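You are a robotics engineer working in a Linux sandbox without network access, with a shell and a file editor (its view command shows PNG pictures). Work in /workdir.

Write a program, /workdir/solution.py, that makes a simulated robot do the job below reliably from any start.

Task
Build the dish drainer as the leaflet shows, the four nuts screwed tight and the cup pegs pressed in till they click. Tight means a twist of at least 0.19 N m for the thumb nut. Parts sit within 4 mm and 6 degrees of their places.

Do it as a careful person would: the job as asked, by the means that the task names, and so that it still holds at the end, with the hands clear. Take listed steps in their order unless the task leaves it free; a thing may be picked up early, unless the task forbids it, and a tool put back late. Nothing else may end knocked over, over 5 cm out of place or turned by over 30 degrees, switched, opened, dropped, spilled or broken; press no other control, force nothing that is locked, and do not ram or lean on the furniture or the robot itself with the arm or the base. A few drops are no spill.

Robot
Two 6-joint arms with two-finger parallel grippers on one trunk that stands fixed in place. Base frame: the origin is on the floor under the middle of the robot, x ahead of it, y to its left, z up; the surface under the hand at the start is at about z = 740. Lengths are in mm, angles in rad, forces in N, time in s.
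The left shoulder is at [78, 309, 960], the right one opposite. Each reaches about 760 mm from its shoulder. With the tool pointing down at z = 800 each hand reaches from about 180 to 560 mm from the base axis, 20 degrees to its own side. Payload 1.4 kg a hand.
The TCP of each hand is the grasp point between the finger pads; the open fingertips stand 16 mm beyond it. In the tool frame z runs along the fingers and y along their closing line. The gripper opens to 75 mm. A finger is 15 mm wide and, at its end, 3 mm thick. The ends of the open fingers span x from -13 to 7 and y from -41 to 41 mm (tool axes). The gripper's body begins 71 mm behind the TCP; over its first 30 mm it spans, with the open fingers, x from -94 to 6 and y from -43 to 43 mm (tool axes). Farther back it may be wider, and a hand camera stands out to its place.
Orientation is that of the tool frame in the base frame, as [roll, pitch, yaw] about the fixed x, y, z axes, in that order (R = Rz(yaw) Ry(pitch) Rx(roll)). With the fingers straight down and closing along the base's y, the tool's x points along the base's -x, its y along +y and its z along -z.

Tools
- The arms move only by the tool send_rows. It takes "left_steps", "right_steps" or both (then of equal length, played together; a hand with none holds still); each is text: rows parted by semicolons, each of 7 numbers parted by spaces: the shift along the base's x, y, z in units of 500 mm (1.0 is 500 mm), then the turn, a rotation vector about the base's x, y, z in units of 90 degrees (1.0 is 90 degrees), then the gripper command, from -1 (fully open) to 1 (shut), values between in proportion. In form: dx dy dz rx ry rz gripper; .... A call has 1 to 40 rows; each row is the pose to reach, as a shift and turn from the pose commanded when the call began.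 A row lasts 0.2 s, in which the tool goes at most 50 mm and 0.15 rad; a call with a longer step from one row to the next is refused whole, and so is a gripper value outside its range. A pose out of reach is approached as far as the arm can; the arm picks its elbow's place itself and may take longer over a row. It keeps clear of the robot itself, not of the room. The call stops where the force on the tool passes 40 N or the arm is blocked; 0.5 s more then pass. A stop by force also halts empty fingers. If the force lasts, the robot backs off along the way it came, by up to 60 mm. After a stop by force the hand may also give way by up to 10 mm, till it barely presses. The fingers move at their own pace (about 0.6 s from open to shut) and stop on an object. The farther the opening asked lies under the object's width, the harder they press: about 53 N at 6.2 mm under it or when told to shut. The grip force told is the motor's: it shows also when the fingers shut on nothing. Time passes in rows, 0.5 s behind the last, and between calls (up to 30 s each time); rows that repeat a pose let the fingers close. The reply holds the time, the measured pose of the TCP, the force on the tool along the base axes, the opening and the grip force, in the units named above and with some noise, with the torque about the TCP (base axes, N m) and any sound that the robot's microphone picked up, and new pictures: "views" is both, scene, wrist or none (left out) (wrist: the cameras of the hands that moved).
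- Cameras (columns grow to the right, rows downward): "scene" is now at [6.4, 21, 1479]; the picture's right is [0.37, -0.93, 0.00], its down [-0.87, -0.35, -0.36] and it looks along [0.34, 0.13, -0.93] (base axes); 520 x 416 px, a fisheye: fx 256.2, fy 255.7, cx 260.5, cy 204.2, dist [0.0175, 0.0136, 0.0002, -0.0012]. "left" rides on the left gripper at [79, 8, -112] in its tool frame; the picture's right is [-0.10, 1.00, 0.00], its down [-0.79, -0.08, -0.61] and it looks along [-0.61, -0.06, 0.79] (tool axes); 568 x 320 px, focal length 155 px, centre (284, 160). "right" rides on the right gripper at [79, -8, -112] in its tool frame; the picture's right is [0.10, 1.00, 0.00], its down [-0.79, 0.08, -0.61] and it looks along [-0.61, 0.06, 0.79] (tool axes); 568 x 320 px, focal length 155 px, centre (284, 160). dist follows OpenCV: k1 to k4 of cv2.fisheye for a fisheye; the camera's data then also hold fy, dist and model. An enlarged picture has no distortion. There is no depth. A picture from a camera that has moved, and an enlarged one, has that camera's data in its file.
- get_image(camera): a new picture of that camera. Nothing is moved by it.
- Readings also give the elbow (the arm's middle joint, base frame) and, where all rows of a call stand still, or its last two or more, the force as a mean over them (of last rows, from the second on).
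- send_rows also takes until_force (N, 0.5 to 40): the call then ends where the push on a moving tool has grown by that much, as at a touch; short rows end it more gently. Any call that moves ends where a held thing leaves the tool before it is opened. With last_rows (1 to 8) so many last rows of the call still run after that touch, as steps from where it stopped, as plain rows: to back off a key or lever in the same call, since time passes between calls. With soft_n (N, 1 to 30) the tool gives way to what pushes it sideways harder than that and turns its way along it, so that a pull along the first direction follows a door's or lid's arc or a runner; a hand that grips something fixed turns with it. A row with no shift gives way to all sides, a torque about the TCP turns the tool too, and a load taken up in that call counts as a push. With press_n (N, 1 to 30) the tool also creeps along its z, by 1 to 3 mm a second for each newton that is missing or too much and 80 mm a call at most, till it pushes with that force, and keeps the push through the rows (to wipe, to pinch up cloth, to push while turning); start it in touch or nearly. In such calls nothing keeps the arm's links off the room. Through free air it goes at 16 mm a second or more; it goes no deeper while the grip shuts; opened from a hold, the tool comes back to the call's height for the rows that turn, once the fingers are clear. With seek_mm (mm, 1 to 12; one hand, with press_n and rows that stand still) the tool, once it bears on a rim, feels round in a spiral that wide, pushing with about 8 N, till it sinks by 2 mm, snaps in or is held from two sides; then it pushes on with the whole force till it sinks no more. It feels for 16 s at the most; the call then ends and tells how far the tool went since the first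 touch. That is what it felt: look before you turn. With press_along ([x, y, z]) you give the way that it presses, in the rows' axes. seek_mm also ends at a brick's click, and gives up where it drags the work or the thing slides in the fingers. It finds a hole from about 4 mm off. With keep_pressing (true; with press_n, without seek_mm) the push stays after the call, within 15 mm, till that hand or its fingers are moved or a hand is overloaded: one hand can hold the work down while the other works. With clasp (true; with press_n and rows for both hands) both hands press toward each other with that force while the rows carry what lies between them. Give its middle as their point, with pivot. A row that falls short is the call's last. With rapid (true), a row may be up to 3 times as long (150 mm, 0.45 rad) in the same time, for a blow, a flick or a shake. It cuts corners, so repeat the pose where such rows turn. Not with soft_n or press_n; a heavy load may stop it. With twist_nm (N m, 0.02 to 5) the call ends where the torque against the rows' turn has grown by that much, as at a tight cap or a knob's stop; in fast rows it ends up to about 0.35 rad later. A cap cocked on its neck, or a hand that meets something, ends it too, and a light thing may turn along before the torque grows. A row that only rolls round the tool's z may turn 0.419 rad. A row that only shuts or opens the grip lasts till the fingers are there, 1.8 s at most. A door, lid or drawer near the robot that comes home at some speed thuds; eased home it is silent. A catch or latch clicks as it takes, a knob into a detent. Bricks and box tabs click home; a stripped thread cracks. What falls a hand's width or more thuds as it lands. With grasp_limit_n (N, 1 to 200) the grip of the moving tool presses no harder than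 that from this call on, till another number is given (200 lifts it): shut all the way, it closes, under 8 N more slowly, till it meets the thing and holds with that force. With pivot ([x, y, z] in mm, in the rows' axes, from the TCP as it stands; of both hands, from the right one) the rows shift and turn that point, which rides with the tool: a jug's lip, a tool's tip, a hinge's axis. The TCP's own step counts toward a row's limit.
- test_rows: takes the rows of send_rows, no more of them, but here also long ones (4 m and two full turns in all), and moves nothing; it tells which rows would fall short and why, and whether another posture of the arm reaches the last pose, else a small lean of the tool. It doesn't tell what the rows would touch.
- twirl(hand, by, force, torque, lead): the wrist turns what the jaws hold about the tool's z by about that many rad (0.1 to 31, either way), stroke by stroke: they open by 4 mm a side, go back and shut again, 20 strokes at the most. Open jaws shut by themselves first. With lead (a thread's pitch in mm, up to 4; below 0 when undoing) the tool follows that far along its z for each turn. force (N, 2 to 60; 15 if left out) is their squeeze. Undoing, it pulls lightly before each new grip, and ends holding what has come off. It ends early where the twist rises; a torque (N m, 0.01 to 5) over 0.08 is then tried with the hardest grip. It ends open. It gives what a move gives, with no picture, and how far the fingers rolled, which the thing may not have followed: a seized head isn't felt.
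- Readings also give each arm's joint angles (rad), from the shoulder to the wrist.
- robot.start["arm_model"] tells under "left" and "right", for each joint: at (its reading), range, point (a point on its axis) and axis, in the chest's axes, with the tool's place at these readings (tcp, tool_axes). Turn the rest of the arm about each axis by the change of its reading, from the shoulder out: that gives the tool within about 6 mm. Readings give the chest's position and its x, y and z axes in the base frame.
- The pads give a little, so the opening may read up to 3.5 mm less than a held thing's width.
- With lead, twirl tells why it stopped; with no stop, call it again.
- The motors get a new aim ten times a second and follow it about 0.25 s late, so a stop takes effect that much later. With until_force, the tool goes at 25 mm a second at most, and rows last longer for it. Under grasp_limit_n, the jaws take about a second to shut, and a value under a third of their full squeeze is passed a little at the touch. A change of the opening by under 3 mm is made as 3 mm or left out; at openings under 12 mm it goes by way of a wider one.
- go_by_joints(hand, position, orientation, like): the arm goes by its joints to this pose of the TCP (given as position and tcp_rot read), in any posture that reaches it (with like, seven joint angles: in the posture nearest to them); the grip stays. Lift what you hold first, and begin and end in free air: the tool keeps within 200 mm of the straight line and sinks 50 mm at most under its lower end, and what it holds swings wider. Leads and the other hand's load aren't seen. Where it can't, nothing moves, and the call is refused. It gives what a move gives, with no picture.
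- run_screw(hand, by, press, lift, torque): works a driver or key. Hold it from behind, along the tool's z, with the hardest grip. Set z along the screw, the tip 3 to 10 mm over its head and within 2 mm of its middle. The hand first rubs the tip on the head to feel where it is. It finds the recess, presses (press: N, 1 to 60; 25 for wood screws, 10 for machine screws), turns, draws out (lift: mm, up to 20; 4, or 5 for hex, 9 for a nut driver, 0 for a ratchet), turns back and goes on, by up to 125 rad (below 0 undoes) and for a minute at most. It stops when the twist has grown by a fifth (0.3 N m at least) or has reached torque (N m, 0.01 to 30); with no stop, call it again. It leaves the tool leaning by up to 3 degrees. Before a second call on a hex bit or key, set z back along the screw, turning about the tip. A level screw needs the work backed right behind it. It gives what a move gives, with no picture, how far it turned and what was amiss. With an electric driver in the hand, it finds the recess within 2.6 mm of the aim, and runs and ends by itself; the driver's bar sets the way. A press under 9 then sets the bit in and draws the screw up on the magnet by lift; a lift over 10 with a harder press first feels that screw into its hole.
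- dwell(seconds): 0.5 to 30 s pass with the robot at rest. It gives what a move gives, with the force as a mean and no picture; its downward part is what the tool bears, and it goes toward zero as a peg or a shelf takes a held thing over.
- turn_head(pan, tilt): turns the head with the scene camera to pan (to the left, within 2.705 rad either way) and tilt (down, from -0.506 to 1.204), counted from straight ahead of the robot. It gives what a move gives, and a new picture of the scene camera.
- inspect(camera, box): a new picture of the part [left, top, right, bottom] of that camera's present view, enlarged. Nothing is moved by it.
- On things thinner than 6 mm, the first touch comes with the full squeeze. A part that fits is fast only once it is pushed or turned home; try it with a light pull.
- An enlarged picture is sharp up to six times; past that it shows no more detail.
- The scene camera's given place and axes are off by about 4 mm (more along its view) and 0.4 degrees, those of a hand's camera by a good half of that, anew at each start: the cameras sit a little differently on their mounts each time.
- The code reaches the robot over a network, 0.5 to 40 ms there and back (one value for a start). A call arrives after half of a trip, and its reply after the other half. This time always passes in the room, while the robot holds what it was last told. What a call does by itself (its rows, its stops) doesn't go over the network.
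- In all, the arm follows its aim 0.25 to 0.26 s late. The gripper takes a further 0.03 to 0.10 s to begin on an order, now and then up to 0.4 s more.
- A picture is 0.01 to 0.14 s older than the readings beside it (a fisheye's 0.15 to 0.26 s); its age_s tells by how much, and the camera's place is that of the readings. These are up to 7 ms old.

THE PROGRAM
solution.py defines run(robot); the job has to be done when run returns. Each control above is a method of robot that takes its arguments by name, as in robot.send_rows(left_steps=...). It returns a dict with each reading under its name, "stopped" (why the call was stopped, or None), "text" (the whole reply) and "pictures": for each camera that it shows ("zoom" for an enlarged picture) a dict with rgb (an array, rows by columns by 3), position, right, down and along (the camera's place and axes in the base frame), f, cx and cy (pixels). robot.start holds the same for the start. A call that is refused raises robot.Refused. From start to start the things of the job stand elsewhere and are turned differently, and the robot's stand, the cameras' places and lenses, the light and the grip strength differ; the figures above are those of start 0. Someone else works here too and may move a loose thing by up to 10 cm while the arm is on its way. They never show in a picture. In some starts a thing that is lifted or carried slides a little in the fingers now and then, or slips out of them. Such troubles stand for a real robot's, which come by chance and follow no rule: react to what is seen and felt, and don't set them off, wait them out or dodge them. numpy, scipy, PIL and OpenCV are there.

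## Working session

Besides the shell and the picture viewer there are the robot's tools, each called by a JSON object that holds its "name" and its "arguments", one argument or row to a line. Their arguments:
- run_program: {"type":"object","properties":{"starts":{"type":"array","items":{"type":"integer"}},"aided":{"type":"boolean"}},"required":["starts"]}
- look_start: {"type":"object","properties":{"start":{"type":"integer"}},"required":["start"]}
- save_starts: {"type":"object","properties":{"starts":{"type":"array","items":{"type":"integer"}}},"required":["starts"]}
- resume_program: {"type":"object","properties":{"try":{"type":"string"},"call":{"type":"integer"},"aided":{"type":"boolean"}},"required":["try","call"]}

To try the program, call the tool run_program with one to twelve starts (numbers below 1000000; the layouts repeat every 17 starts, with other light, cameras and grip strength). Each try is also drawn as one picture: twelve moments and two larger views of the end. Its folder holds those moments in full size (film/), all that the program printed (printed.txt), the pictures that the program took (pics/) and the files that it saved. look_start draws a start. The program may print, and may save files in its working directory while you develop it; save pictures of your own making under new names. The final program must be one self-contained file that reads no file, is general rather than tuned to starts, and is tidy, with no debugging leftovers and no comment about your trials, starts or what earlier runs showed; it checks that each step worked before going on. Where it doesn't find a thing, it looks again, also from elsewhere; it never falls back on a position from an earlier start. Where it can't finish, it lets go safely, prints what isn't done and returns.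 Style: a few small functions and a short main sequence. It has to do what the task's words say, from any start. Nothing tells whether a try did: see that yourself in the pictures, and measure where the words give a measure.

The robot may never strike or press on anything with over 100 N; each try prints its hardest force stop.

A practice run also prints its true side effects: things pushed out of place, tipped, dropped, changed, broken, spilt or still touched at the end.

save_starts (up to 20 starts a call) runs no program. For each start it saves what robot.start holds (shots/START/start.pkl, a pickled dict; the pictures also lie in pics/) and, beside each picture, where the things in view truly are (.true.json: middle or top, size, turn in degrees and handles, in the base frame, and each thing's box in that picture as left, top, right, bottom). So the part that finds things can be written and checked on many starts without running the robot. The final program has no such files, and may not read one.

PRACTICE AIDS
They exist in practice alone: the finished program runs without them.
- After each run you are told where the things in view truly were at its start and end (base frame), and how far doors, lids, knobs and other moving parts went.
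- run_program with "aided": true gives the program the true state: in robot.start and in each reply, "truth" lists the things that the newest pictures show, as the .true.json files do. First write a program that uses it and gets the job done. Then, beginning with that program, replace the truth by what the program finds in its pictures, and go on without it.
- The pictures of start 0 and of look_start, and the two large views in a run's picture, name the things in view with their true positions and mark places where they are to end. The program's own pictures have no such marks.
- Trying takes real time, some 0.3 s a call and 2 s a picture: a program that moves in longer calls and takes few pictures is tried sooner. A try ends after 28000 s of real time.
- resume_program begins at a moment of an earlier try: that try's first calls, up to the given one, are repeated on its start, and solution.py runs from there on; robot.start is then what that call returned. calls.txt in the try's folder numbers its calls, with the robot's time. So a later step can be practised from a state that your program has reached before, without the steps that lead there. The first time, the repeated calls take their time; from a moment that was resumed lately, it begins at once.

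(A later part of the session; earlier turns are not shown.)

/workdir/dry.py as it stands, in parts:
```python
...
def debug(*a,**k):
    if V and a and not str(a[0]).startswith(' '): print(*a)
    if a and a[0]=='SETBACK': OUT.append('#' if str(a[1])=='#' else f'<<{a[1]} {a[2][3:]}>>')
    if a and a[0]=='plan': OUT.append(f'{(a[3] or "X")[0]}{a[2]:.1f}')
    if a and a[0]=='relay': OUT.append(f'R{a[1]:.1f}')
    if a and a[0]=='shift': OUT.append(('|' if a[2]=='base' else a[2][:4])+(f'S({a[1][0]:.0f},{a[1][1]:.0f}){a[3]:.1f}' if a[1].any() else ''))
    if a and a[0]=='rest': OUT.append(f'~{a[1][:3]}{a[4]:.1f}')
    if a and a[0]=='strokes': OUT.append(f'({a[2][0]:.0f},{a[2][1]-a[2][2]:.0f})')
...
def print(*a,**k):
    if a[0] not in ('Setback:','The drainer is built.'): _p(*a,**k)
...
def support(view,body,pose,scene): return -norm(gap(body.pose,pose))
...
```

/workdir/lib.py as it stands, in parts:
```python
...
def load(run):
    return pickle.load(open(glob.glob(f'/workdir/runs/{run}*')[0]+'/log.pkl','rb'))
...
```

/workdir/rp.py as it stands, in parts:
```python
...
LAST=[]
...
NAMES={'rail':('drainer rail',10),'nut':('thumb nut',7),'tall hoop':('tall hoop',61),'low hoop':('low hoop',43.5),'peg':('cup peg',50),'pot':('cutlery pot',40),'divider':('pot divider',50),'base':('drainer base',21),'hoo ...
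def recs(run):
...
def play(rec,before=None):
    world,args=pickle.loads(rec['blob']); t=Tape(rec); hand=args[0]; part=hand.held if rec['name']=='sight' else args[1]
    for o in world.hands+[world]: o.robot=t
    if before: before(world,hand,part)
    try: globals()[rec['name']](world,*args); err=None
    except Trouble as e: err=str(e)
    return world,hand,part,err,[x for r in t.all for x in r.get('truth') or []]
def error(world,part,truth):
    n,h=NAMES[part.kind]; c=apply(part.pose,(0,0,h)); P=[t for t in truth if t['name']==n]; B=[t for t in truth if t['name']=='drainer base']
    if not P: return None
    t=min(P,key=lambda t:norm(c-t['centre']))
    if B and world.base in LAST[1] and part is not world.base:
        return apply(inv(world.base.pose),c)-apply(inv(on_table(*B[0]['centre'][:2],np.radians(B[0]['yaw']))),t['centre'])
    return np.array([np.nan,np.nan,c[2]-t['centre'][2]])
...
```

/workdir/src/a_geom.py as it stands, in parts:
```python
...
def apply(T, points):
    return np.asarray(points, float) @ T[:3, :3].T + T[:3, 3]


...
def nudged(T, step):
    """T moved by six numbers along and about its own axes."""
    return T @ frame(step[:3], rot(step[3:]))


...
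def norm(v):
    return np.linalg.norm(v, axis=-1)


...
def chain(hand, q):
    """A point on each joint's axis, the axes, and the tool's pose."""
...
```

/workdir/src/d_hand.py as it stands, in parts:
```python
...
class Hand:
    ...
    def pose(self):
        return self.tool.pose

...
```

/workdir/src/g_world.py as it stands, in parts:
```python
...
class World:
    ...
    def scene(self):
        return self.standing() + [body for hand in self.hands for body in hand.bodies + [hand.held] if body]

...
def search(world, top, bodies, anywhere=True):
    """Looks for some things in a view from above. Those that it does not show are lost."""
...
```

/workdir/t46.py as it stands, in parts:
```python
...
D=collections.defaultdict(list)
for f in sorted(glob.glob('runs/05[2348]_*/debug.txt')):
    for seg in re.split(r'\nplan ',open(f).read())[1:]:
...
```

View /workdir/v/a.png

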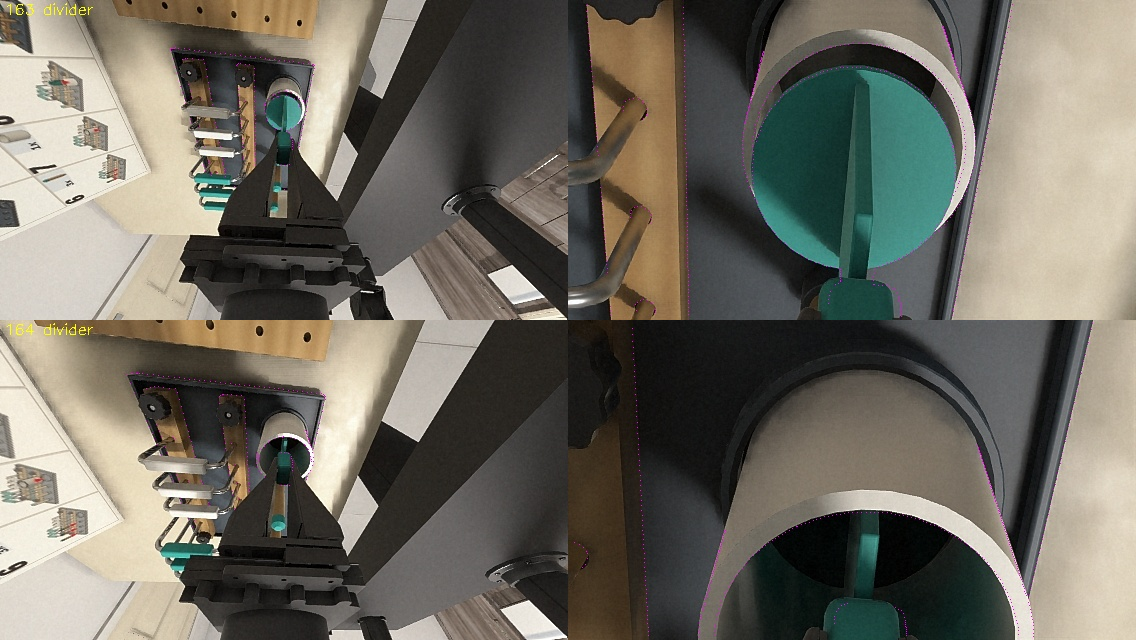

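```bash
cd /workdir; cat src/c_vision.py; cat rp.py lib.py mk.sh
```

```text
# ---------------------------------------------------------------- matching the shapes to pictures

class Body:
    """Something with a pose: on its own, or riding on a parent."""

    def __init__(self, kind, local, parent=None):
        self.kind, self.solids = kind, SHAPES.get(kind, [])
        self.local, self.parent = local, parent

    @property
    def pose(self):
        return self.local if self.parent is None else self.parent.pose @ self.local

    @property
    def place(self):
        return self.pose[:3, 3]

    def put(self, pose, parent=None):
        self.local, self.parent = (pose if parent is None else inv(parent.pose) @ pose), parent

    def rides_on(self, other):
        return self is other or (self.parent is not None and self.parent.rides_on(other))


def camera_pose(picture):
    axes = np.column_stack([picture["right"], picture["down"], picture["along"]])
    return frame(picture["position"], Rotation.from_matrix(axes).as_matrix())


TINT = np.array([[1 / 3, 1 / 3, 1 / 3], [1.5, 0, -1.5], [-1, 2, -1]])


def tint(rgb):
    """Log brightness and two hue measures, weighted so that shadows count for little."""
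    return np.log(np.asarray(rgb, np.float32) + 12) @ TINT.T.astype(np.float32)


PAINT_TINT = tint(list(COLOURS.values()))


class View:
    """A pinhole picture and the body that stands for its camera."""

    def __init__(self, picture, camera):
        self.camera, self.rgb = camera, picture["rgb"]
        self.f, self.centre = picture["f"], np.array([picture["cx"], picture["cy"]]) - 0.5
        self.size = np.array(self.rgb.shape[1::-1])
        self.smooth = cv2.GaussianBlur(self.rgb.astype(np.float32), (0, 0), 0.7)

    def project(self, points):
        p = apply(inv(self.camera.pose), points)
        return self.centre + self.f * p[..., :2] / np.maximum(p[..., 2:], 1e-3), p[..., 2]

    def rays(self, pixels):
        xy = (np.asarray(pixels, float) - self.centre) / self.f
        return unit(np.concatenate([xy, np.ones_like(xy[..., :1])], -1)) @ self.camera.pose[:3, :3].T

    def at_height(self, pixels, z):
        d, o = self.rays(pixels), self.camera.place
        return o + d * (z - o[2]) / d[..., 2:]

    def holds(self, pixels, margin=2):
        return ((pixels > margin) & (pixels < self.size - 1 - margin)).all(-1)

    def sample(self, pixels):
        p = pixels.astype(np.float32)
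        return cv2.remap(self.smooth, p[..., 0], p[..., 1], cv2.INTER_LINEAR, borderMode=cv2.BORDER_REPLICATE)


def cast(bodies, origin, rays):
    """Distance and paint of the first thing that each ray meets."""
    depth, paint = np.full(len(rays), 1e5), np.full(len(rays), PAINT["table"])
    for body in bodies:
        T = inv(body.pose)
        o, d = apply(T, origin), rays @ T[:3, :3].T
        for solid in body.solids:
            v = solid.centre - o
            near = np.nonzero(v @ v - (d @ v) ** 2 < solid.radius ** 2)[0]
            if not len(near):
                continue
            rate = d[near] @ solid.planes[:, :3].T + 1e-12
            t = -(solid.planes[:, :3] @ o + solid.planes[:, 3]) / rate
            enter, leave = np.where(rate < 0, t, -1e9).max(1), np.where(rate > 0, t, 1e9).min(1)
            hit = (enter < leave) & (enter > 0) & (enter < depth[near])
            depth[near[hit]], paint[near[hit]] = enter[hit], solid.paint
    return depth, paint


def outline(body, view, spacing):
    """Points along the outlines of a body's solids, about spacing pixels apart, with the way the outline runs."""
    T = body.pose
    eye = apply(inv(T), view.camera.place)
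    ends, paints = [np.zeros((0, 2, 3))], []
    for solid in body.solids:
        if solid.traced:
            front = (solid.planes[:, :3] @ eye + solid.planes[:, 3] > 0)[solid.faces]
            e = solid.ends[front[:, 0] != front[:, 1]]
            wrong_way = np.cross(e[:, 1] - e[:, 0], e[:, 0] - eye) @ (solid.centre - eye) > 0
            e[wrong_way] = e[wrong_way, ::-1]
            ends.append(e)
            paints += [solid.paint] * len(e)
    ends = np.concatenate(ends)
    run = ends[:, 1] - ends[:, 0]
    length = np.cumsum(np.r_[0, norm(run) * view.f / norm(ends.mean(1) - eye) / spacing])
    marks = np.arange(0.5, length[-1])
    i = np.searchsorted(length, marks) - 1
    points = ends[i, 0] + run[i] * ((marks - length[i]) / np.diff(length)[i])[:, None]
    return apply(T, points), unit(run[i]) @ T[:3, :3].T, np.array(paints, int)[i]


class Edges:
    """The stretches of a body's outline that a view should show, and the change of colour across each."""

    def __init__(self, body, view, scene, spacing=4.0):
        self.body, self.view = body, view
        points, run, paint = outline(body, view, spacing)
        pixels, depth = view.project(points)
        keep = (depth > 20) & view.holds(pixels)
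        points, run, paint, pixels = points[keep], run[keep], paint[keep], pixels[keep]
        across = unit(view.project(points + 0.2 * run)[0] - pixels)[:, ::-1] * (1, -1)
        eye = view.camera.place
        depth, seen = cast(scene, eye, view.rays(np.vstack([pixels + k * across for k in (-0.5, 0.5, 2.5)])))
        depth, seen, distance = depth.reshape(3, -1), seen.reshape(3, -1), norm(points - eye)
        keep = ((seen[0] == paint) & (seen[1] != paint) & (seen[1] == seen[2]) & (depth[0] > distance - 12)
                & (depth[1] > distance - 2.5 * distance / view.f - 1))
        change = PAINT_TINT[seen[1]] - PAINT_TINT[paint]
        keep &= norm(change) > 0.3
        self.points, self.across, self.change = apply(inv(body.pose), points[keep]), across[keep], change[keep]
        self.per_mm = view.f / distance[keep]

    def pixels(self):
        return self.view.project(apply(self.body.pose, self.points))[0]

    def responses(self, reach):
        """How well the picture shows the expected change of colour, at offsets across the outline."""
        offsets = np.arange(-reach - 2, reach + 2.5)
        self.start = self.pixels()
        self.colours = self.view.sample(self.start[:, None] + offsets[:, None] * self.across[:, None])
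        tints = tint(self.colours)
        step = tints[:, 2:] - tints[:, :-2]
        along = np.einsum("nkc,nc->nk", step, unit(self.change))
        return along * np.clip(along / (norm(step) + 1e-3), 0, 1) / norm(self.change)[:, None]

    def match(self, reach):
        """Finds the picture's edge near each point, to a fraction of a pixel."""
        if not len(self.points):
            self.found, self.good = np.zeros((0, 2)), np.zeros(0, bool)
            return
        response = self.responses(reach)
        inner, rows = response[:, 1:-1], np.arange(len(response))
        peak = (inner >= response[:, :-2]) & (inner >= response[:, 2:])
        score = np.where(peak, np.minimum(inner, 0.5), 0) / (1 + (np.arange(-reach, reach + 1) / (reach + 1)) ** 2)
        k = score.argmax(1)
        near = self.colours[rows[:, None], k[:, None] + np.arange(5)]
        rise = np.maximum(np.einsum("nkc,nc->nk", np.diff(near, axis=1), unit(near[:, 4] - near[:, 0])), 0) ** 2
        offset = k - reach + rise @ np.arange(-1.5, 2) / (rise.sum(1) + 1e-6)
        self.found, self.good = self.start + offset[:, None] * self.across, score[rows, k] > 0.1

    def misses(self):
        return ((self.found - self.pixels()) * self.across).sum(1)

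    def slopes(self, body):
        """How the points move across the outline, in pixels, when a body is nudged."""
        sign = self.body.rides_on(body) - self.view.camera.rides_on(body)
        if not sign:
            return np.zeros((len(self.points), 6))
        world, C, B = apply(self.body.pose, self.points), self.view.camera.pose, body.pose
        p = apply(inv(C), world)
        push = np.c_[self.across, -(self.across * p[:, :2]).sum(1) / p[:, 2]] * (self.view.f / p[:, 2:])
        push = sign * push @ C[:3, :3].T @ B[:3, :3]
        return np.c_[push, np.cross(apply(inv(B), world), push)]


def best_nudge(view, traced, body, steps, scene, blur=1.5, spacing=4.0):
    """Moves a body by that one of the steps which lays the outlines best on the view's edges.
    An outline counts the more, the farther the steps move it."""
    edges = [Edges(b, view, scene, spacing) for b in traced]
    points = np.vstack([apply(e.body.pose, e.points) for e in edges])
    across, change = np.vstack([e.across for e in edges]), np.vstack([e.change for e in edges])
    if len(points) < 6:
        return
    tints = cv2.GaussianBlur(tint(view.rgb), (0, 0), blur)
    slope = np.concatenate(np.gradient(tints, axis=(1, 0)), axis=2) * 2.5 * blur
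    moves = np.tile(np.eye(4), (len(steps), 1, 1))
    moves[:, :3, :3], moves[:, :3, 3] = rot(steps[:, 3:]), steps[:, :3]
    moves = body.pose @ moves @ inv(body.pose)
    to_camera = inv(view.camera.pose) @ (np.linalg.inv(moves) if view.camera.rides_on(body) else moves)
    p = points @ to_camera[:, :3, :3].transpose(0, 2, 1) + to_camera[:, None, :3, 3]
    pixels = view.centre + view.f * p[..., :2] / np.maximum(p[..., 2:], 1)
    u, v = np.moveaxis(np.clip(pixels.round(), 0, view.size - 1).astype(int), -1, 0)
    want = (across[:, :, None] * change[:, None] / norm(change)[:, None, None] ** 2).reshape(-1, 6)
    travel = np.ptp((pixels * across).sum(-1), axis=0)
    weight = np.minimum(travel, 0.6 * np.percentile(travel, 97)) ** 2
    score = (np.clip(np.einsum("snk,nk->sn", slope[v, u], want), -0.2, 0.6) * view.holds(pixels)) @ weight
    score *= 1 - 0.04 * norm(steps / (abs(steps).max(0) + 1e-9))
    body.local = nudged(body.local, steps[score.argmax()])


def lattice(*spans):
    """Steps on a grid: for each of the six numbers (reach, count), or 0."""
    return np.array(list(itertools.product(*[np.linspace(-s[0], s[0], s[1]) if s else [0.0] for s in spans])))


SNUG = np.array([0.3, 0.3, 0.3, 1e-3, 1e-3, 1e-3])


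def loose(body, *spreads):
    """Says how far (mm and rad, in its own axes) a body may lie from where it is now believed to be."""
    return body, body.local, np.ravel(spreads)


def fit(views, traced, slack, scene, reaches=(6, 3, 2), spacing=4.0):
    """Moves the loose bodies in slack till the outlines of the traced bodies lie on the edges in the views.
    Each outline may also be a little too wide or narrow. Returns the share of each that was found,
    and how firmly the pictures fix the first loose body."""
    free, believed, spreads = zip(*slack)
    stiffness = 1 / np.maximum(np.concatenate([*spreads, [0.25] * len(traced)]), 1e-6) ** 2
    for reach in reaches:
        edges = [Edges(body, view, scene, spacing) for view in views for body in traced]
        spans = [round(reach * np.sqrt(max(e.per_mm.sum() / (len(e.points) + 1), 1))) for e in edges]
        for e, span in zip(edges, spans):
            e.match(span)
        spans = np.repeat(spans, [len(e.points) for e in edges])
        good = np.concatenate([e.good for e in edges])
        rough = np.concatenate([0.5 + 0.15 * e.per_mm for e in edges])
        for width in np.maximum(spans * np.array([[0.6], [0.4], [0.25], [0.15]]), rough):
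            miss = np.concatenate([e.misses() for e in edges])
            J = np.vstack([np.column_stack([e.slopes(b) for b in free] + [e.per_mm * (e.body is b) for b in traced])
                           for e in edges])
            weighted = J.T * (good * 0.12 / rough ** 2 / (1 + (miss / width) ** 2) ** 2)
            pull = np.concatenate([gap(body.local, T) for body, T in zip(free, believed)] + [np.zeros(len(traced))])
            step = np.linalg.solve(weighted @ J + np.diag(stiffness), weighted @ miss + stiffness * pull)
            for body, part in zip(free, step[:-len(traced)].reshape(-1, 6)):
                body.local = nudged(body.local, part)
    share = {}
    for body in traced:
        hits = np.concatenate([e.good & (abs(e.misses()) < 1 + 0.5 * e.per_mm) for e in edges if e.body is body])
        share[body] = hits.sum() / max(len(hits), 8)
    return share, (weighted @ J)[:6, :6]


def support(view, body, pose, scene):
    """The share of a body's outline that a view shows, if the body is taken to be at about that pose."""
    trial = Body(body.kind, pose)
    return fit([view], [trial], [loose(trial, SNUG)], [trial if b is body else b for b in scene], (2,), 2)[0][trial]


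# replay of recorded looks: exec after lib.py.  recs(run) -> list; play(rec, fn=None, before=None)
import sys
K=np.array([1,1,1,1e3,1e3,1e3])
def debug(*a,**k): pass
LAST=[]
def snap(views,bodies,world,tag=''): LAST[:]=[views,bodies,world]
for _c in (Body,Solid,Hand,World): setattr(sys.modules['__main__'],_c.__name__,_c)
Body.__setstate__=lambda s,d:s.__dict__.update(d,solids=SHAPES.get(d['kind'],[]))
NAMES={'rail':('drainer rail',10),'nut':('thumb nut',7),'tall hoop':('tall hoop',61),'low hoop':('low hoop',43.5),'peg':('cup peg',50),'pot':('cutlery pot',40),'divider':('pot divider',50),'base':('drainer base',21),'hoop holder':('hoop holder',17),'peg holder':('peg holder',10)}
def recs(run):
    d=glob.glob(f'/workdir/runs/{run}*')[0]; ix=d+'/sums.pkl'
    if not os.path.exists(ix): pickle.dump({int(cv2.imread(f).sum(dtype=np.int64)):f for f in glob.glob(d+'/pics/*.png')},open(ix,'wb'))
    sums=pickle.load(open(ix,'rb')); out=[]; f=open(d+'/looks.pkl','rb')
    while True:
        try: name,call,shot,blob,tape=pickle.load(f)
        except EOFError: return out
        w,args=pickle.loads(blob); part=args[0].held if name=='sight' else args[1]
        out.append(dict(run=run,name=name,call=call,shot=shot,blob=blob,tape=tape,sums=sums,kind=part.kind,wide=name=='sight' and args[2],parent=(args[1] if name=='sight' else part.parent) and (args[1] if name=='sight' else part.parent).kind))
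class Tape:
    Refused=KeyError
    def __init__(s,rec):
        s.q=[{**r,'pictures':{n:{**p,'rgb':cv2.imread(rec['sums'][p['rgb']])[...,::-1].copy()} for n,p in r['pictures'].items()}} for r in rec['tape']]; s.all=list(s.q)
    def send_rows(s,**k): return s.all[0]
    def inspect(s,**k):
        z=s.all[1:]; s.n=getattr(s,'n',-1)+1; return z[min(s.n,len(z)-1)]
def play(rec,before=None):
    world,args=pickle.loads(rec['blob']); t=Tape(rec); hand=args[0]; part=hand.held if rec['name']=='sight' else args[1]
    for o in world.hands+[world]: o.robot=t
    if before: before(world,hand,part)
    try: globals()[rec['name']](world,*args); err=None
    except Trouble as e: err=str(e)
    return world,hand,part,err,[x for r in t.all for x in r.get('truth') or []]
def error(world,part,truth):
    n,h=NAMES[part.kind]; c=apply(part.pose,(0,0,h)); P=[t for t in truth if t['name']==n]; B=[t for t in truth if t['name']=='drainer base']
    if not P: return None
    t=min(P,key=lambda t:norm(c-t['centre']))
    if B and world.base in LAST[1] and part is not world.base:
        return apply(inv(world.base.pose),c)-apply(inv(on_table(*B[0]['centre'][:2],np.radians(B[0]['yaw']))),t['centre'])
    return np.array([np.nan,np.nan,c[2]-t['centre'][2]])
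def shot(name='v/a.png'):
    views,bodies,world=LAST; im=np.hstack([overlay(v,bodies,world.scene(),1) for v in views])
    if name: cv2.imwrite(name,im[...,::-1])
    return im
import glob, pickle, os
for _f in sorted(glob.glob('/workdir/src/[a-z]_*.py')):
    exec(compile(open(_f).read(),_f,'exec'))
from PIL import Image
np.set_printoptions(precision=2,suppress=True,linewidth=170)
def load(run):
    return pickle.load(open(glob.glob(f'/workdir/runs/{run}*')[0]+'/log.pkl','rb'))
def readpose(r,h): return frame(r[h+'_position'],Rotation.from_euler('xyz',r[h+'_tcp_rot']).as_matrix())
def overlay(view,bodies,scene=None,scale=2,allo=False,edges=None):
    im=cv2.resize(view.rgb,None,fx=scale,fy=scale,interpolation=cv2.INTER_CUBIC)
    def dots(px,col):
        for p in px:
            x,y=((p+0.5)*scale-0.5).round().astype(int)
            if 0<=x<im.shape[1] and 0<=y<im.shape[0]: im[y,x]=col; 
    for b in bodies:
        if allo:
            for s in b.solids:
                old=s.traced; s.traced=True
            P,_,_=outline(b,view,2.0); px,d=view.project(P); dots(px[d>20],(255,0,255))
        else:
            e=Edges(b,view,scene or bodies,1.5); dots(e.pixels(),(255,0,255))
    return im
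def grid(ims,cols,out):
    h=max(i.shape[0] for i in ims);w=max(i.shape[1] for i in ims)
    M=np.zeros((h*((len(ims)+cols-1)//cols),w*cols,3),np.uint8)
    for k,i in enumerate(ims): M[(k//cols)*h:(k//cols)*h+i.shape[0],(k%cols)*w:(k%cols)*w+i.shape[1]]=i
    Image.fromarray(M).save(out)
def hand_bodies(T,opening):
    tool=Body('palm',T)
    return [tool,Body('finger+',frame((0,opening/2,0)),tool),Body('finger-',frame((0,-opening/2,0)),tool)]
def truth_scene(things):
    out=[]
    for t in things:
        k={'drainer base':'base','drainer rail':'rail','cutlery pot':'pot','pot divider':'divider','thumb nut':'nut','cup peg':'peg'}.get(t['name'],t['name'])
        out.append(Body(k,frame((*t['centre'][:2],t['foot_top_z'][0]),rz(np.radians(t['yaw'])))))
    return out
import sys, json
def debug(*a,**k): pass
def snap(*a,**k): pass
for _c in (Body,Solid,Hand,World): setattr(sys.modules['__main__'],_c.__name__,_c)
def picture(d,n):
    f=glob.glob(f'{d}/pics/{n:03d}_*.png')[0]; p=json.load(open(f[:-3]+'json')); p['rgb']=np.array(Image.open(f).convert('RGB')); return p
#!/bin/bash
# mk.sh [RUN CHECKPOINT] : dev build (src/*.py + dev3.py), optionally resuming from a pickled world
( cat src/[a-z]_*.py; cat dev3.py; if [ -n "$1" ]; then echo "def resumed(robot):
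    world=restore(robot,'$1','$2'); ${3:-_run(robot,world)}"; fi ) > solution.py
```

```bash
cd /workdir; cat > t50.py <<'E'
import glob,cv2,re,numpy as np
P=[]
for r in '041_start3 043_start36 043_start38 043_start39 052_start66 053_start93 054_start110 055_start110 054_start112'.split():
    d='runs/'+r; t=open(d+'/debug.txt').read()
    i=[m.start() for m in re.finditer('SETBACK.*is not in the',t)][-1]
    n=re.search(r'\[s(\d+) c',t[i:])
    if not n: print(r,'none'); continue
    im=cv2.imread(f'{d}/s{int(n.group(1)):03d}.jpg'); print(r,im.shape)
    im=im[90:420,130:640] if im.shape[0]==450 else cv2.resize(im[:,:568],(510,330))
    im=im.copy(); cv2.putText(im,r,(4,14),0,.5,(0,0,255),1); P.append(im)
while len(P)%3: P.append(P[0]*0)
cv2.imwrite('v/a.png',np.vstack([np.hstack(P[i:i+3]) for i in range(0,len(P),3)]))
E
python t50.py
```

```text
041_start3 (450, 750, 3)
043_start36 (450, 750, 3)
043_start38 (450, 750, 3)
043_start39 (450, 750, 3)
052_start66 (450, 750, 3)
053_start93 (450, 750, 3)
054_start110 (450, 750, 3)
055_start110 none
054_start112 (450, 750, 3)
```

View /workdir/v/a.png

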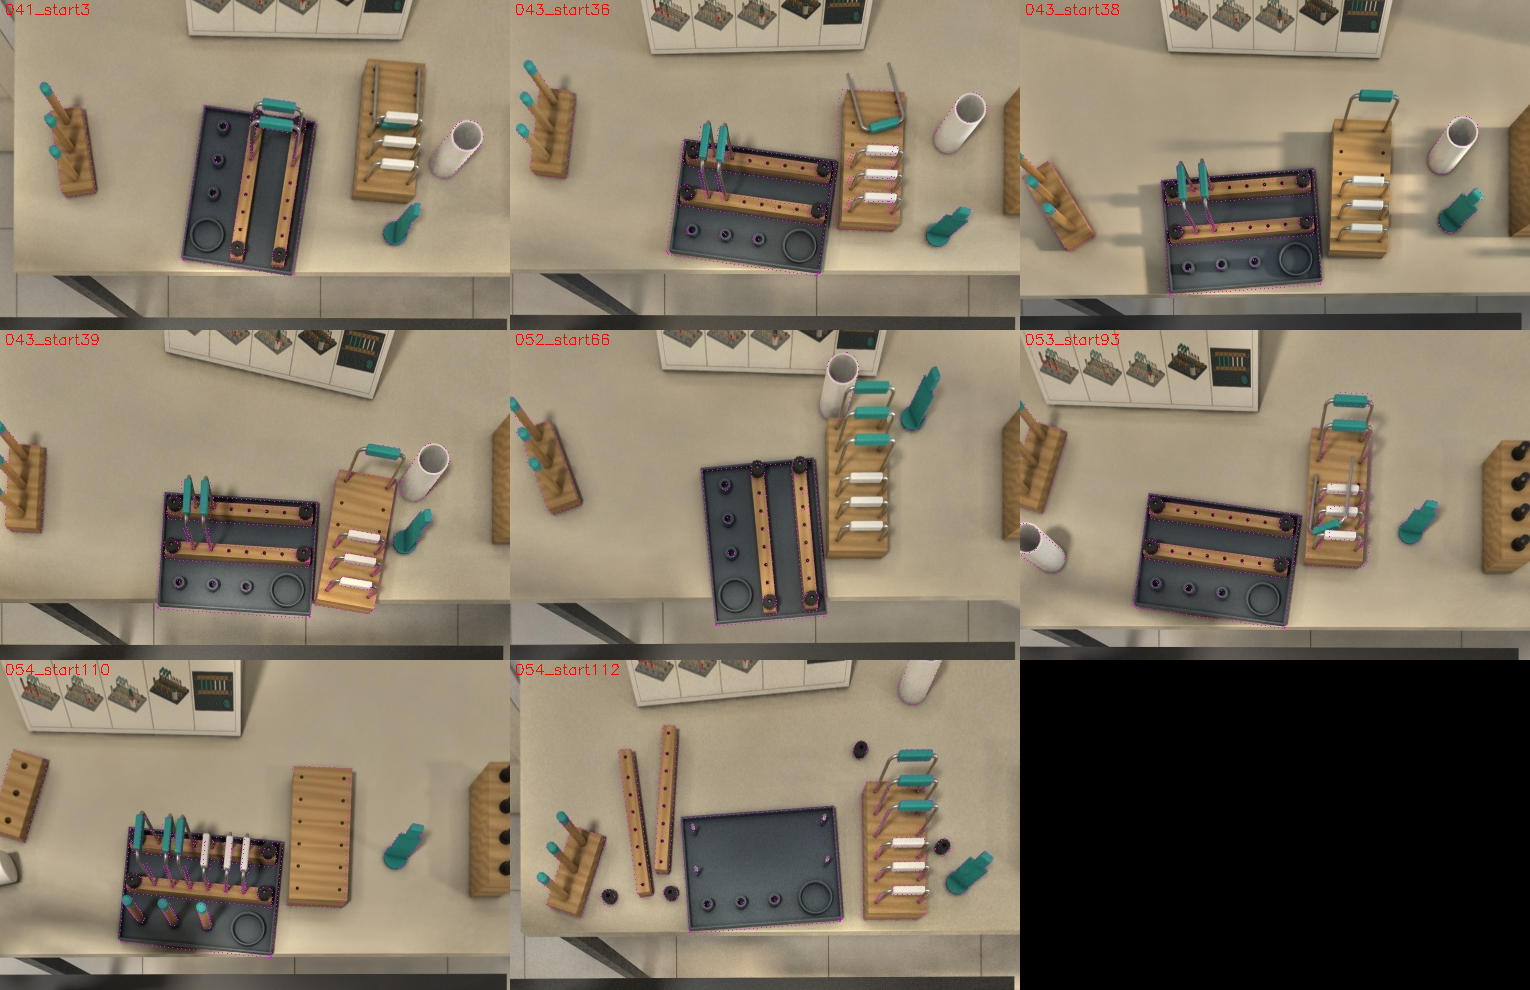

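```bash
cd /workdir; cat > t51.py <<'E'
exec(open('lib.py').read()); exec(open('rp.py').read())
import time
runs=[os.path.basename(d) for d in sorted(glob.glob('runs/05[489]_*'))]
for run in runs:
    out=[]
    for r in recs(run):
        if r['name']=='look_at' and r['kind']=='rail' and not r['parent']:
            try: world,hand,part,err,truth=play(r)
            except Exception as e: continue
            e=error(world,part,truth); n,h=NAMES['rail']; c=apply(part.pose,(0,0,h)); P=[t for t in truth if t['name']==n]
            d=(min(P,key=lambda t:norm(c-t['centre']))['centre']-c)@part.pose[:3,:3] if P else [np.nan]
            v=LAST[0][0]; sc=world.scene(); xs=np.arange(-104,105,8)
            t=time.time(); s=np.array([support(v,part,nudged(part.pose,[x,0,0,0,0,0]),sc) for x in xs]); t=time.time()-t
            far=abs(xs)>12; i=np.where(far,s,0).argmax()
            out.append(f"{d[0]:.0f}:{s[13]:.2f}/{s[i]:.2f}@{xs[i]}")
    print(run[:3],run[9:],' '.join(out))
E
python t51.py 2>&1 | cut -c1-200
```

```text
054 103 4:0.92/0.80@104 4:0.00/0.00@-104 4:0.88/0.79@104 3:0.89/0.81@104 1:0.96/0.88@-32 1:0.96/0.87@-32
054 104 -8:0.95/0.84@32 -8:0.97/0.83@32 -9:0.96/0.90@-32 -8:0.98/0.88@-32
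054 105 0:0.96/0.82@104 -0:0.96/0.84@32 -1:0.96/0.88@-32 -2:0.98/0.87@-32
054 107 -0:1.00/0.89@-32 -0:0.96/0.86@-32 -2:0.99/0.88@104 -2:0.96/0.88@104
054 110 2:0.00/0.00@-104 2:0.78/0.71@-32 2:0.80/0.71@-32 -2:0.91/0.82@-32 -2:0.00/0.00@-104 -1:0.90/0.80@32 -1:0.87/0.77@-32
054 111 -7:0.00/0.00@-104 -7:0.86/0.83@-32 -7:0.80/0.74@104 -5:0.00/0.00@-104 -5:0.90/0.84@-32 -4:0.89/0.82@-32
054 112 -5:0.98/0.85@32 -5:0.98/0.85@32 -5:0.99/0.85@32 -5:0.97/0.85@32 -3:0.99/0.87@-32 -3:0.99/0.89@-32
054 113 2:0.92/0.85@-32 2:0.91/0.83@-32 0:0.98/0.89@-32 -0:0.99/0.89@-32
054 115 -71:0.00/0.00@-104 -1:0.92/0.82@-32 -2:0.93/0.84@-32 -4:0.91/0.80@-32 -4:0.97/0.87@32
054 116 -10:0.92/0.80@104 -9:0.90/0.77@32 -10:0.97/0.83@32 -9:0.96/0.84@32
054 118 -6:0.00/0.00@-104 -5:0.93/0.86@-32 -5:0.93/0.83@-32 -6:0.99/0.90@-32 -7:0.99/0.88@-32
054 128 -7:0.00/0.00@-104 -7:0.95/0.91@-32 -8:0.99/0.88@-32 -5:0.99/0.91@-32 -4:0.97/0.87@32
058 136 1:0.00/0.00@-104 1:0.84/0.79@104 1:0.79/0.77@104 0:0.99/0.87@-32 0:0.98/0.89@-32
058 137 1:0.00/0.00@-104 1:0.78/0.68@32 2:0.81/0.70@104 -2:0.00/0.00@-104 -1:0.79/0.83@-32 -2:0.83/0.81@-32
058 138 -7:0.97/0.86@32 -8:0.97/0.84@32 -8:0.96/0.87@32 -7:0.95/0.87@-32
058 139 -5:0.99/0.84@32 -5:0.96/0.83@32 -6:1.00/0.92@-32 -6:1.00/0.91@-32
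058 141 2:1.00/0.90@-32 1:1.00/0.90@-32 1:0.95/0.88@104 1:0.92/0.85@32
058 144 -7:0.00/0.00@-104 -6:0.96/0.86@-32 -7:0.94/0.84@-32 -7:0.90/0.78@-32 -7:0.91/0.79@32
058 145 -6:0.00/0.00@-104 -18:1.00/0.93@-32 -17:0.97/0.87@-32 -17:1.00/0.91@-32 -17:0.98/0.88@-32
058 146 -5:0.99/0.85@32 -5:0.97/0.86@32 -7:0.98/0.87@-32 -6:0.99/0.89@32
058 147 2:1.00/0.88@-32 3:0.97/0.86@-32 1:0.98/0.89@-32 1:1.00/0.87@-32
058 149 -6:0.96/0.83@32 -6:0.96/0.85@-32 -6:1.00/0.82@32 -6:1.00/0.88@32
058 150 4:0.98/0.86@104 3:0.95/0.86@32 4:0.96/0.88@-32 5:0.98/0.88@-32
058 152 -8:0.99/0.85@32 -8:0.90/0.77@32 -8:0.97/0.89@-32 -8:0.98/0.86@32
059 139 -4:0.99/0.86@32 -4:0.96/0.85@32 -5:1.00/0.90@-32 -5:0.99/0.89@-32
059 144 -3:0.00/0.00@-104 -4:0.93/0.82@-32 -4:0.93/0.81@-32 -4:0.93/0.80@32 -4:0.94/0.82@-32
059 145 -9:0.00/0.00@-104 -9:0.93/0.88@-32 -8:0.88/0.80@-32 -10:0.95/0.87@-32 -10:0.96/0.84@-32
059 150 0:0.97/0.86@32 0:0.95/0.87@32 0:0.96/0.87@-32 1:0.98/0.89@-32
059 157 -6:0.93/0.83@-32 -6:0.00/0.00@-104 -5:0.92/0.81@104 -5:0.92/0.82@-32 -6:0.98/0.90@-32 -5:0.95/0.85@-32
059 159 1:0.99/0.89@32 1:0.99/0.88@32 -0:1.00/0.88@-32 -0:1.00/0.90@32
059 160 -5:1.00/0.86@32 -5:0.98/0.86@32 -5:0.98/0.90@-32 -4:0.96/0.86@32
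059 161 -3:0.00/0.00@-104 -4:0.92/0.79@-32 -4:0.93/0.82@-32 -4:0.88/0.79@104 -4:0.92/0.81@32
059 162 -8:0.97/0.89@-32 -8:0.90/0.79@-32 -10:0.97/0.88@-32 -10:0.98/0.87@-32
059 165 -2:0.97/0.88@-32 -2:0.94/0.82@-32 -4:0.89/0.69@-32 -4:0.97/0.75@104
059 167 -7:0.00/0.00@-104 7:0.85/0.73@-32 7:0.83/0.67@-32 -7:0.96/0.87@104 -6:0.95/0.82@32 7:0.93/0.85@-104 -76:0.59/0.59@-32 -75:0.77/0.77@32 82:0.70/0.80@72
059 168 1:1.00/0.85@32 1:1.00/0.87@32 -1:1.00/0.90@-32 -1:1.00/0.87@32
```

```bash
cd /workdir; cat jl.py; cat > t52.py <<'E'
exec(open('lib.py').read())
rows=[]
for d in sorted(glob.glob('runs/05[3489]_*')):
    try: J=pickle.load(open(d+'/jlog.pkl','rb'))
    except Exception: continue
    for call,h,fn,st,qa,q,F,Tq,op,held in J:
        if held and ('move' in st or 'back_off' in st or 'take' in st) and st[-4]=='go' and not np.isnan(qa).any():
            off=(chain(h,qa)[2]-chain(h,q)[2])[:3,3]; rows.append((norm(off),d[5:],call,st[-5],held,off,F))
rows.sort(key=lambda r:-r[0]); print(len(rows), np.percentile([r[0] for r in rows],[50,90,99]))
for r in rows[:14]: print('%.1f'%r[0],*r[1:])
E
python t52.py
```

```text
import pickle,sys,glob,numpy as np
np.set_printoptions(precision=1,suppress=True,linewidth=200)
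exec(open('src/a_geom.py').read())
a,b=map(int,sys.argv[2:4])
for c,n,f,st,qa,q,F,T,o,h in pickle.load(open(glob.glob(f'runs/{sys.argv[1]}*/jlog.pkl')[0],'rb')):
    if a<=c<=b:
        A=chain(n,qa)[2] if not np.isnan(qa).any() else np.eye(4); R=chain(n,q)[2]
        print(c,n[0],'/'.join(s for s in st[-5:-1] if s not in('glide','slide')),R[:3,3],'off',A[:3,3]-R[:3,3],((qa-q)*1e3).round().astype(int),'F',F,o)
2560 [1.47 2.74 5.48]
18.0 058_start149 158 move rail [17.08 -5.72  1.01] [-6.3  6.3  0. ]
16.7 058_start149 212 move rail [14.39 -7.91  3.  ] [-3.  -0.8 -0.8]
16.4 058_start149 214 move rail [14.5  -6.61  4.02] [-0.3  1.1  0.6]
16.3 058_start149 153 take rail [15.41 -4.99  1.69] [ 0.9 -0.8 -1.6]
15.9 058_start149 271 move nut [12.15 -9.18  4.5 ] [-1.5  0.5 -1.5]
15.8 058_start149 268 take nut [13.72 -7.15  3.43] [1.  0.1 0.2]
15.6 058_start149 209 take rail [13.4  -7.2   3.33] [ 2.2 -0.5 -1.5]
15.5 059_start167 834 move rail [13.07  7.23  4.23] [ 1.3  4.8 -3.4]
15.1 058_start149 273 move nut [12.78 -7.58  2.63] [-2.4  0.8  1.6]
15.1 058_start149 156 move rail [13.91 -5.33  2.16] [-5.4 -0.4 -0.5]
13.0 053_start94 360 move rail [-12.78   1.4   -1.86] [5.1 0.3 1.9]
12.6 059_start167 829 back_off rail [ 2.25 -6.94 10.29] [ 0.7 -0.6 -7.9]
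12.2 053_start98 1025 move tall hoop [-11.75  -0.8   -3.21] [-6.9 -0.3 -5.5]
12.0 054_start118 361 move nut [11.97 -0.14  0.43] [-0.1  0.9 -1.6]
```

```bash
cd /workdir; sed -i 's/rows.append((norm(off)/rows.append((off[2]/' t52.py; python t52.py; cat sub.py; cat sv.py; cat t5.py
```

```text
2560 [0.61 2.14 3.52]
10.3 059_start167 829 back_off rail [ 2.25 -6.94 10.29] [ 0.7 -0.6 -7.9]
7.4 059_start167 831 move rail [-2.24 -7.25  7.37] [11.7 -4.9 -6.3]
5.5 059_start150 1904 move divider [-0.44 -0.22  5.5 ] [-3.9  0.8 -2.7]
4.9 059_start167 902 back_off rail [ 3.51 -1.18  4.89] [ 1.   0.5 -3.3]
4.6 054_start110 1177 move tall hoop [ 4.79 -0.69  4.58] [ 5.3 -3.8  0. ]
4.6 059_start167 714 move rail [ 2.5  -1.03  4.57] [-0.3 -0.3 -2.6]
4.5 058_start147 1651 take pot [ 2.83 -0.85  4.53] [ 0.5 -0.8 -3.3]
4.5 058_start149 271 move nut [12.15 -9.18  4.5 ] [-1.5  0.5 -1.5]
4.4 058_start146 1491 take pot [ 1.79 -0.4   4.39] [ 0.4  0.7 -1.9]
4.3 059_start144 1027 take tall hoop [ 1.91 -1.07  4.32] [ 0.9  0.  -2.7]
4.2 058_start147 1432 take low hoop [ 2.01 -0.41  4.25] [ 0.6  0.3 -1.9]
4.2 059_start167 834 move rail [13.07  7.23  4.23] [ 1.3  4.8 -3.4]
4.2 054_start112 1464 take pot [0.75 0.   4.21] [-1.1  0.3 -2.6]
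4.2 059_start160 1921 move divider [ 0.02 -0.55  4.2 ] [-0.1  0.3 -1.3]
def sub(f,a,b):
    f='/workdir/src/'+f.removesuffix('.py')+'.py'; s=open(f).read()
    if s.count(a)!=1: print('!! NOT APPLIED',f,s.count(a),a[:70]); return
    open(f,'w').write(s.replace(a,b))
def redef(f,name,new):
    """replace a whole top-level def (or method, if name starts with '.')"""
    import re
    f='/workdir/src/'+f.removesuffix('.py')+'.py'; s=open(f).read()
    pat=(r'^    def %s\(.*?(?=^    def |^    @|^\S|\Z)'%name[1:]) if name[0]=='.' else (r'^def %s\(.*?(?=^[^\s)]|\Z)'%name)
    m=re.search(pat,s,re.S|re.M)
    if not m: print('!! NO DEF',name); return
    tail=re.search(r'\n*\Z',m[0])[0]
    open(f,'w').write(s[:m.start()]+(new.strip('\n')+tail if new else '')+s[m.end():])
# offline first-survey test on recorded runs
exec(open('lib.py').read())
def first_top(d):
    z=sorted(glob.glob(d+'/pics/*_zoom.png'))[:8]
    ps=[picture(d,int(os.path.basename(f)[:3])) for f in z]
    return top_view([View(p,Body('camera',camera_pose(p))) for p in ps])
class Fake:
    def __init__(s,d): s.start=pickle.load(open('shots/0/start.pkl','rb'))
def fresh(): return World(Fake(None))
exec(open('lib.py').read())
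import __main__
Body.__setstate__=lambda s,d:s.__dict__.update(d,solids=SHAPES.get(d['kind'],[]))
def ck(run,name): return pickle.load(open(f'runs/{run}/{name}.pkl','rb'))[0]
def roompic(w,fn='v/a.png'):
    H=Room(w).heights-TABLE_Z; im=np.dstack([np.clip(H*2+60*(H>0),0,255)]*3).astype(np.uint8); im[...,0]=np.where(w.table&(H==0),120,im[...,0]); cv2.imwrite(fn,im[30:,100:650])
```

```bash
cd /workdir; grep -A14 "SETBACK the pot is not in" runs/054_start110/debug.txt | cut -c1-120; python - <<'E'
import cv2,numpy as np,re
t=open('runs/054_start110/debug.txt').read(); i=t.index('SETBACK the pot is not in'); n=[int(x) for x in re.findall(r'\[s(\d+) c',t[i:])[:14]]
P=[cv2.imread(f'runs/054_start110/s{k:03d}.jpg')[100:400,:400] for k in n]
P=[P[i] for i in (0,3,4,5,7,8)]
cv2.imwrite('v/a.png',np.vstack([np.hstack(P[:3]),np.hstack(P[3:6])]))
E
```

```text
SETBACK the pot is not in the left hand ['<lambda>', 'build', 'do_step', 'add_part', 'carry', 'give', 'travel', 'move', 
check base 0.37 [350.  87. 740.]
check hoop holder 0.81 [ 454.4 -139.7  740. ]
check peg holder 0.68 [540.5 447.7 740. ]
check divider 0.85 [ 425.7 -299.5  740. ]
find pot 0.13 [721.8  -4.7 740. ]
   [s174 c1693]
find pot 0.08 [174.4 -36.8 740. ]
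   [s175 c1698]
find pot 0.11 [206.4 107.9 740. ]
   [s176 c1707]
find pot 0.22 [ 219.7 -124.   740. ]
   [s177 c1715]
find pot 0.17 [197.9 356.7 740. ]
   [s178 c1722]
```

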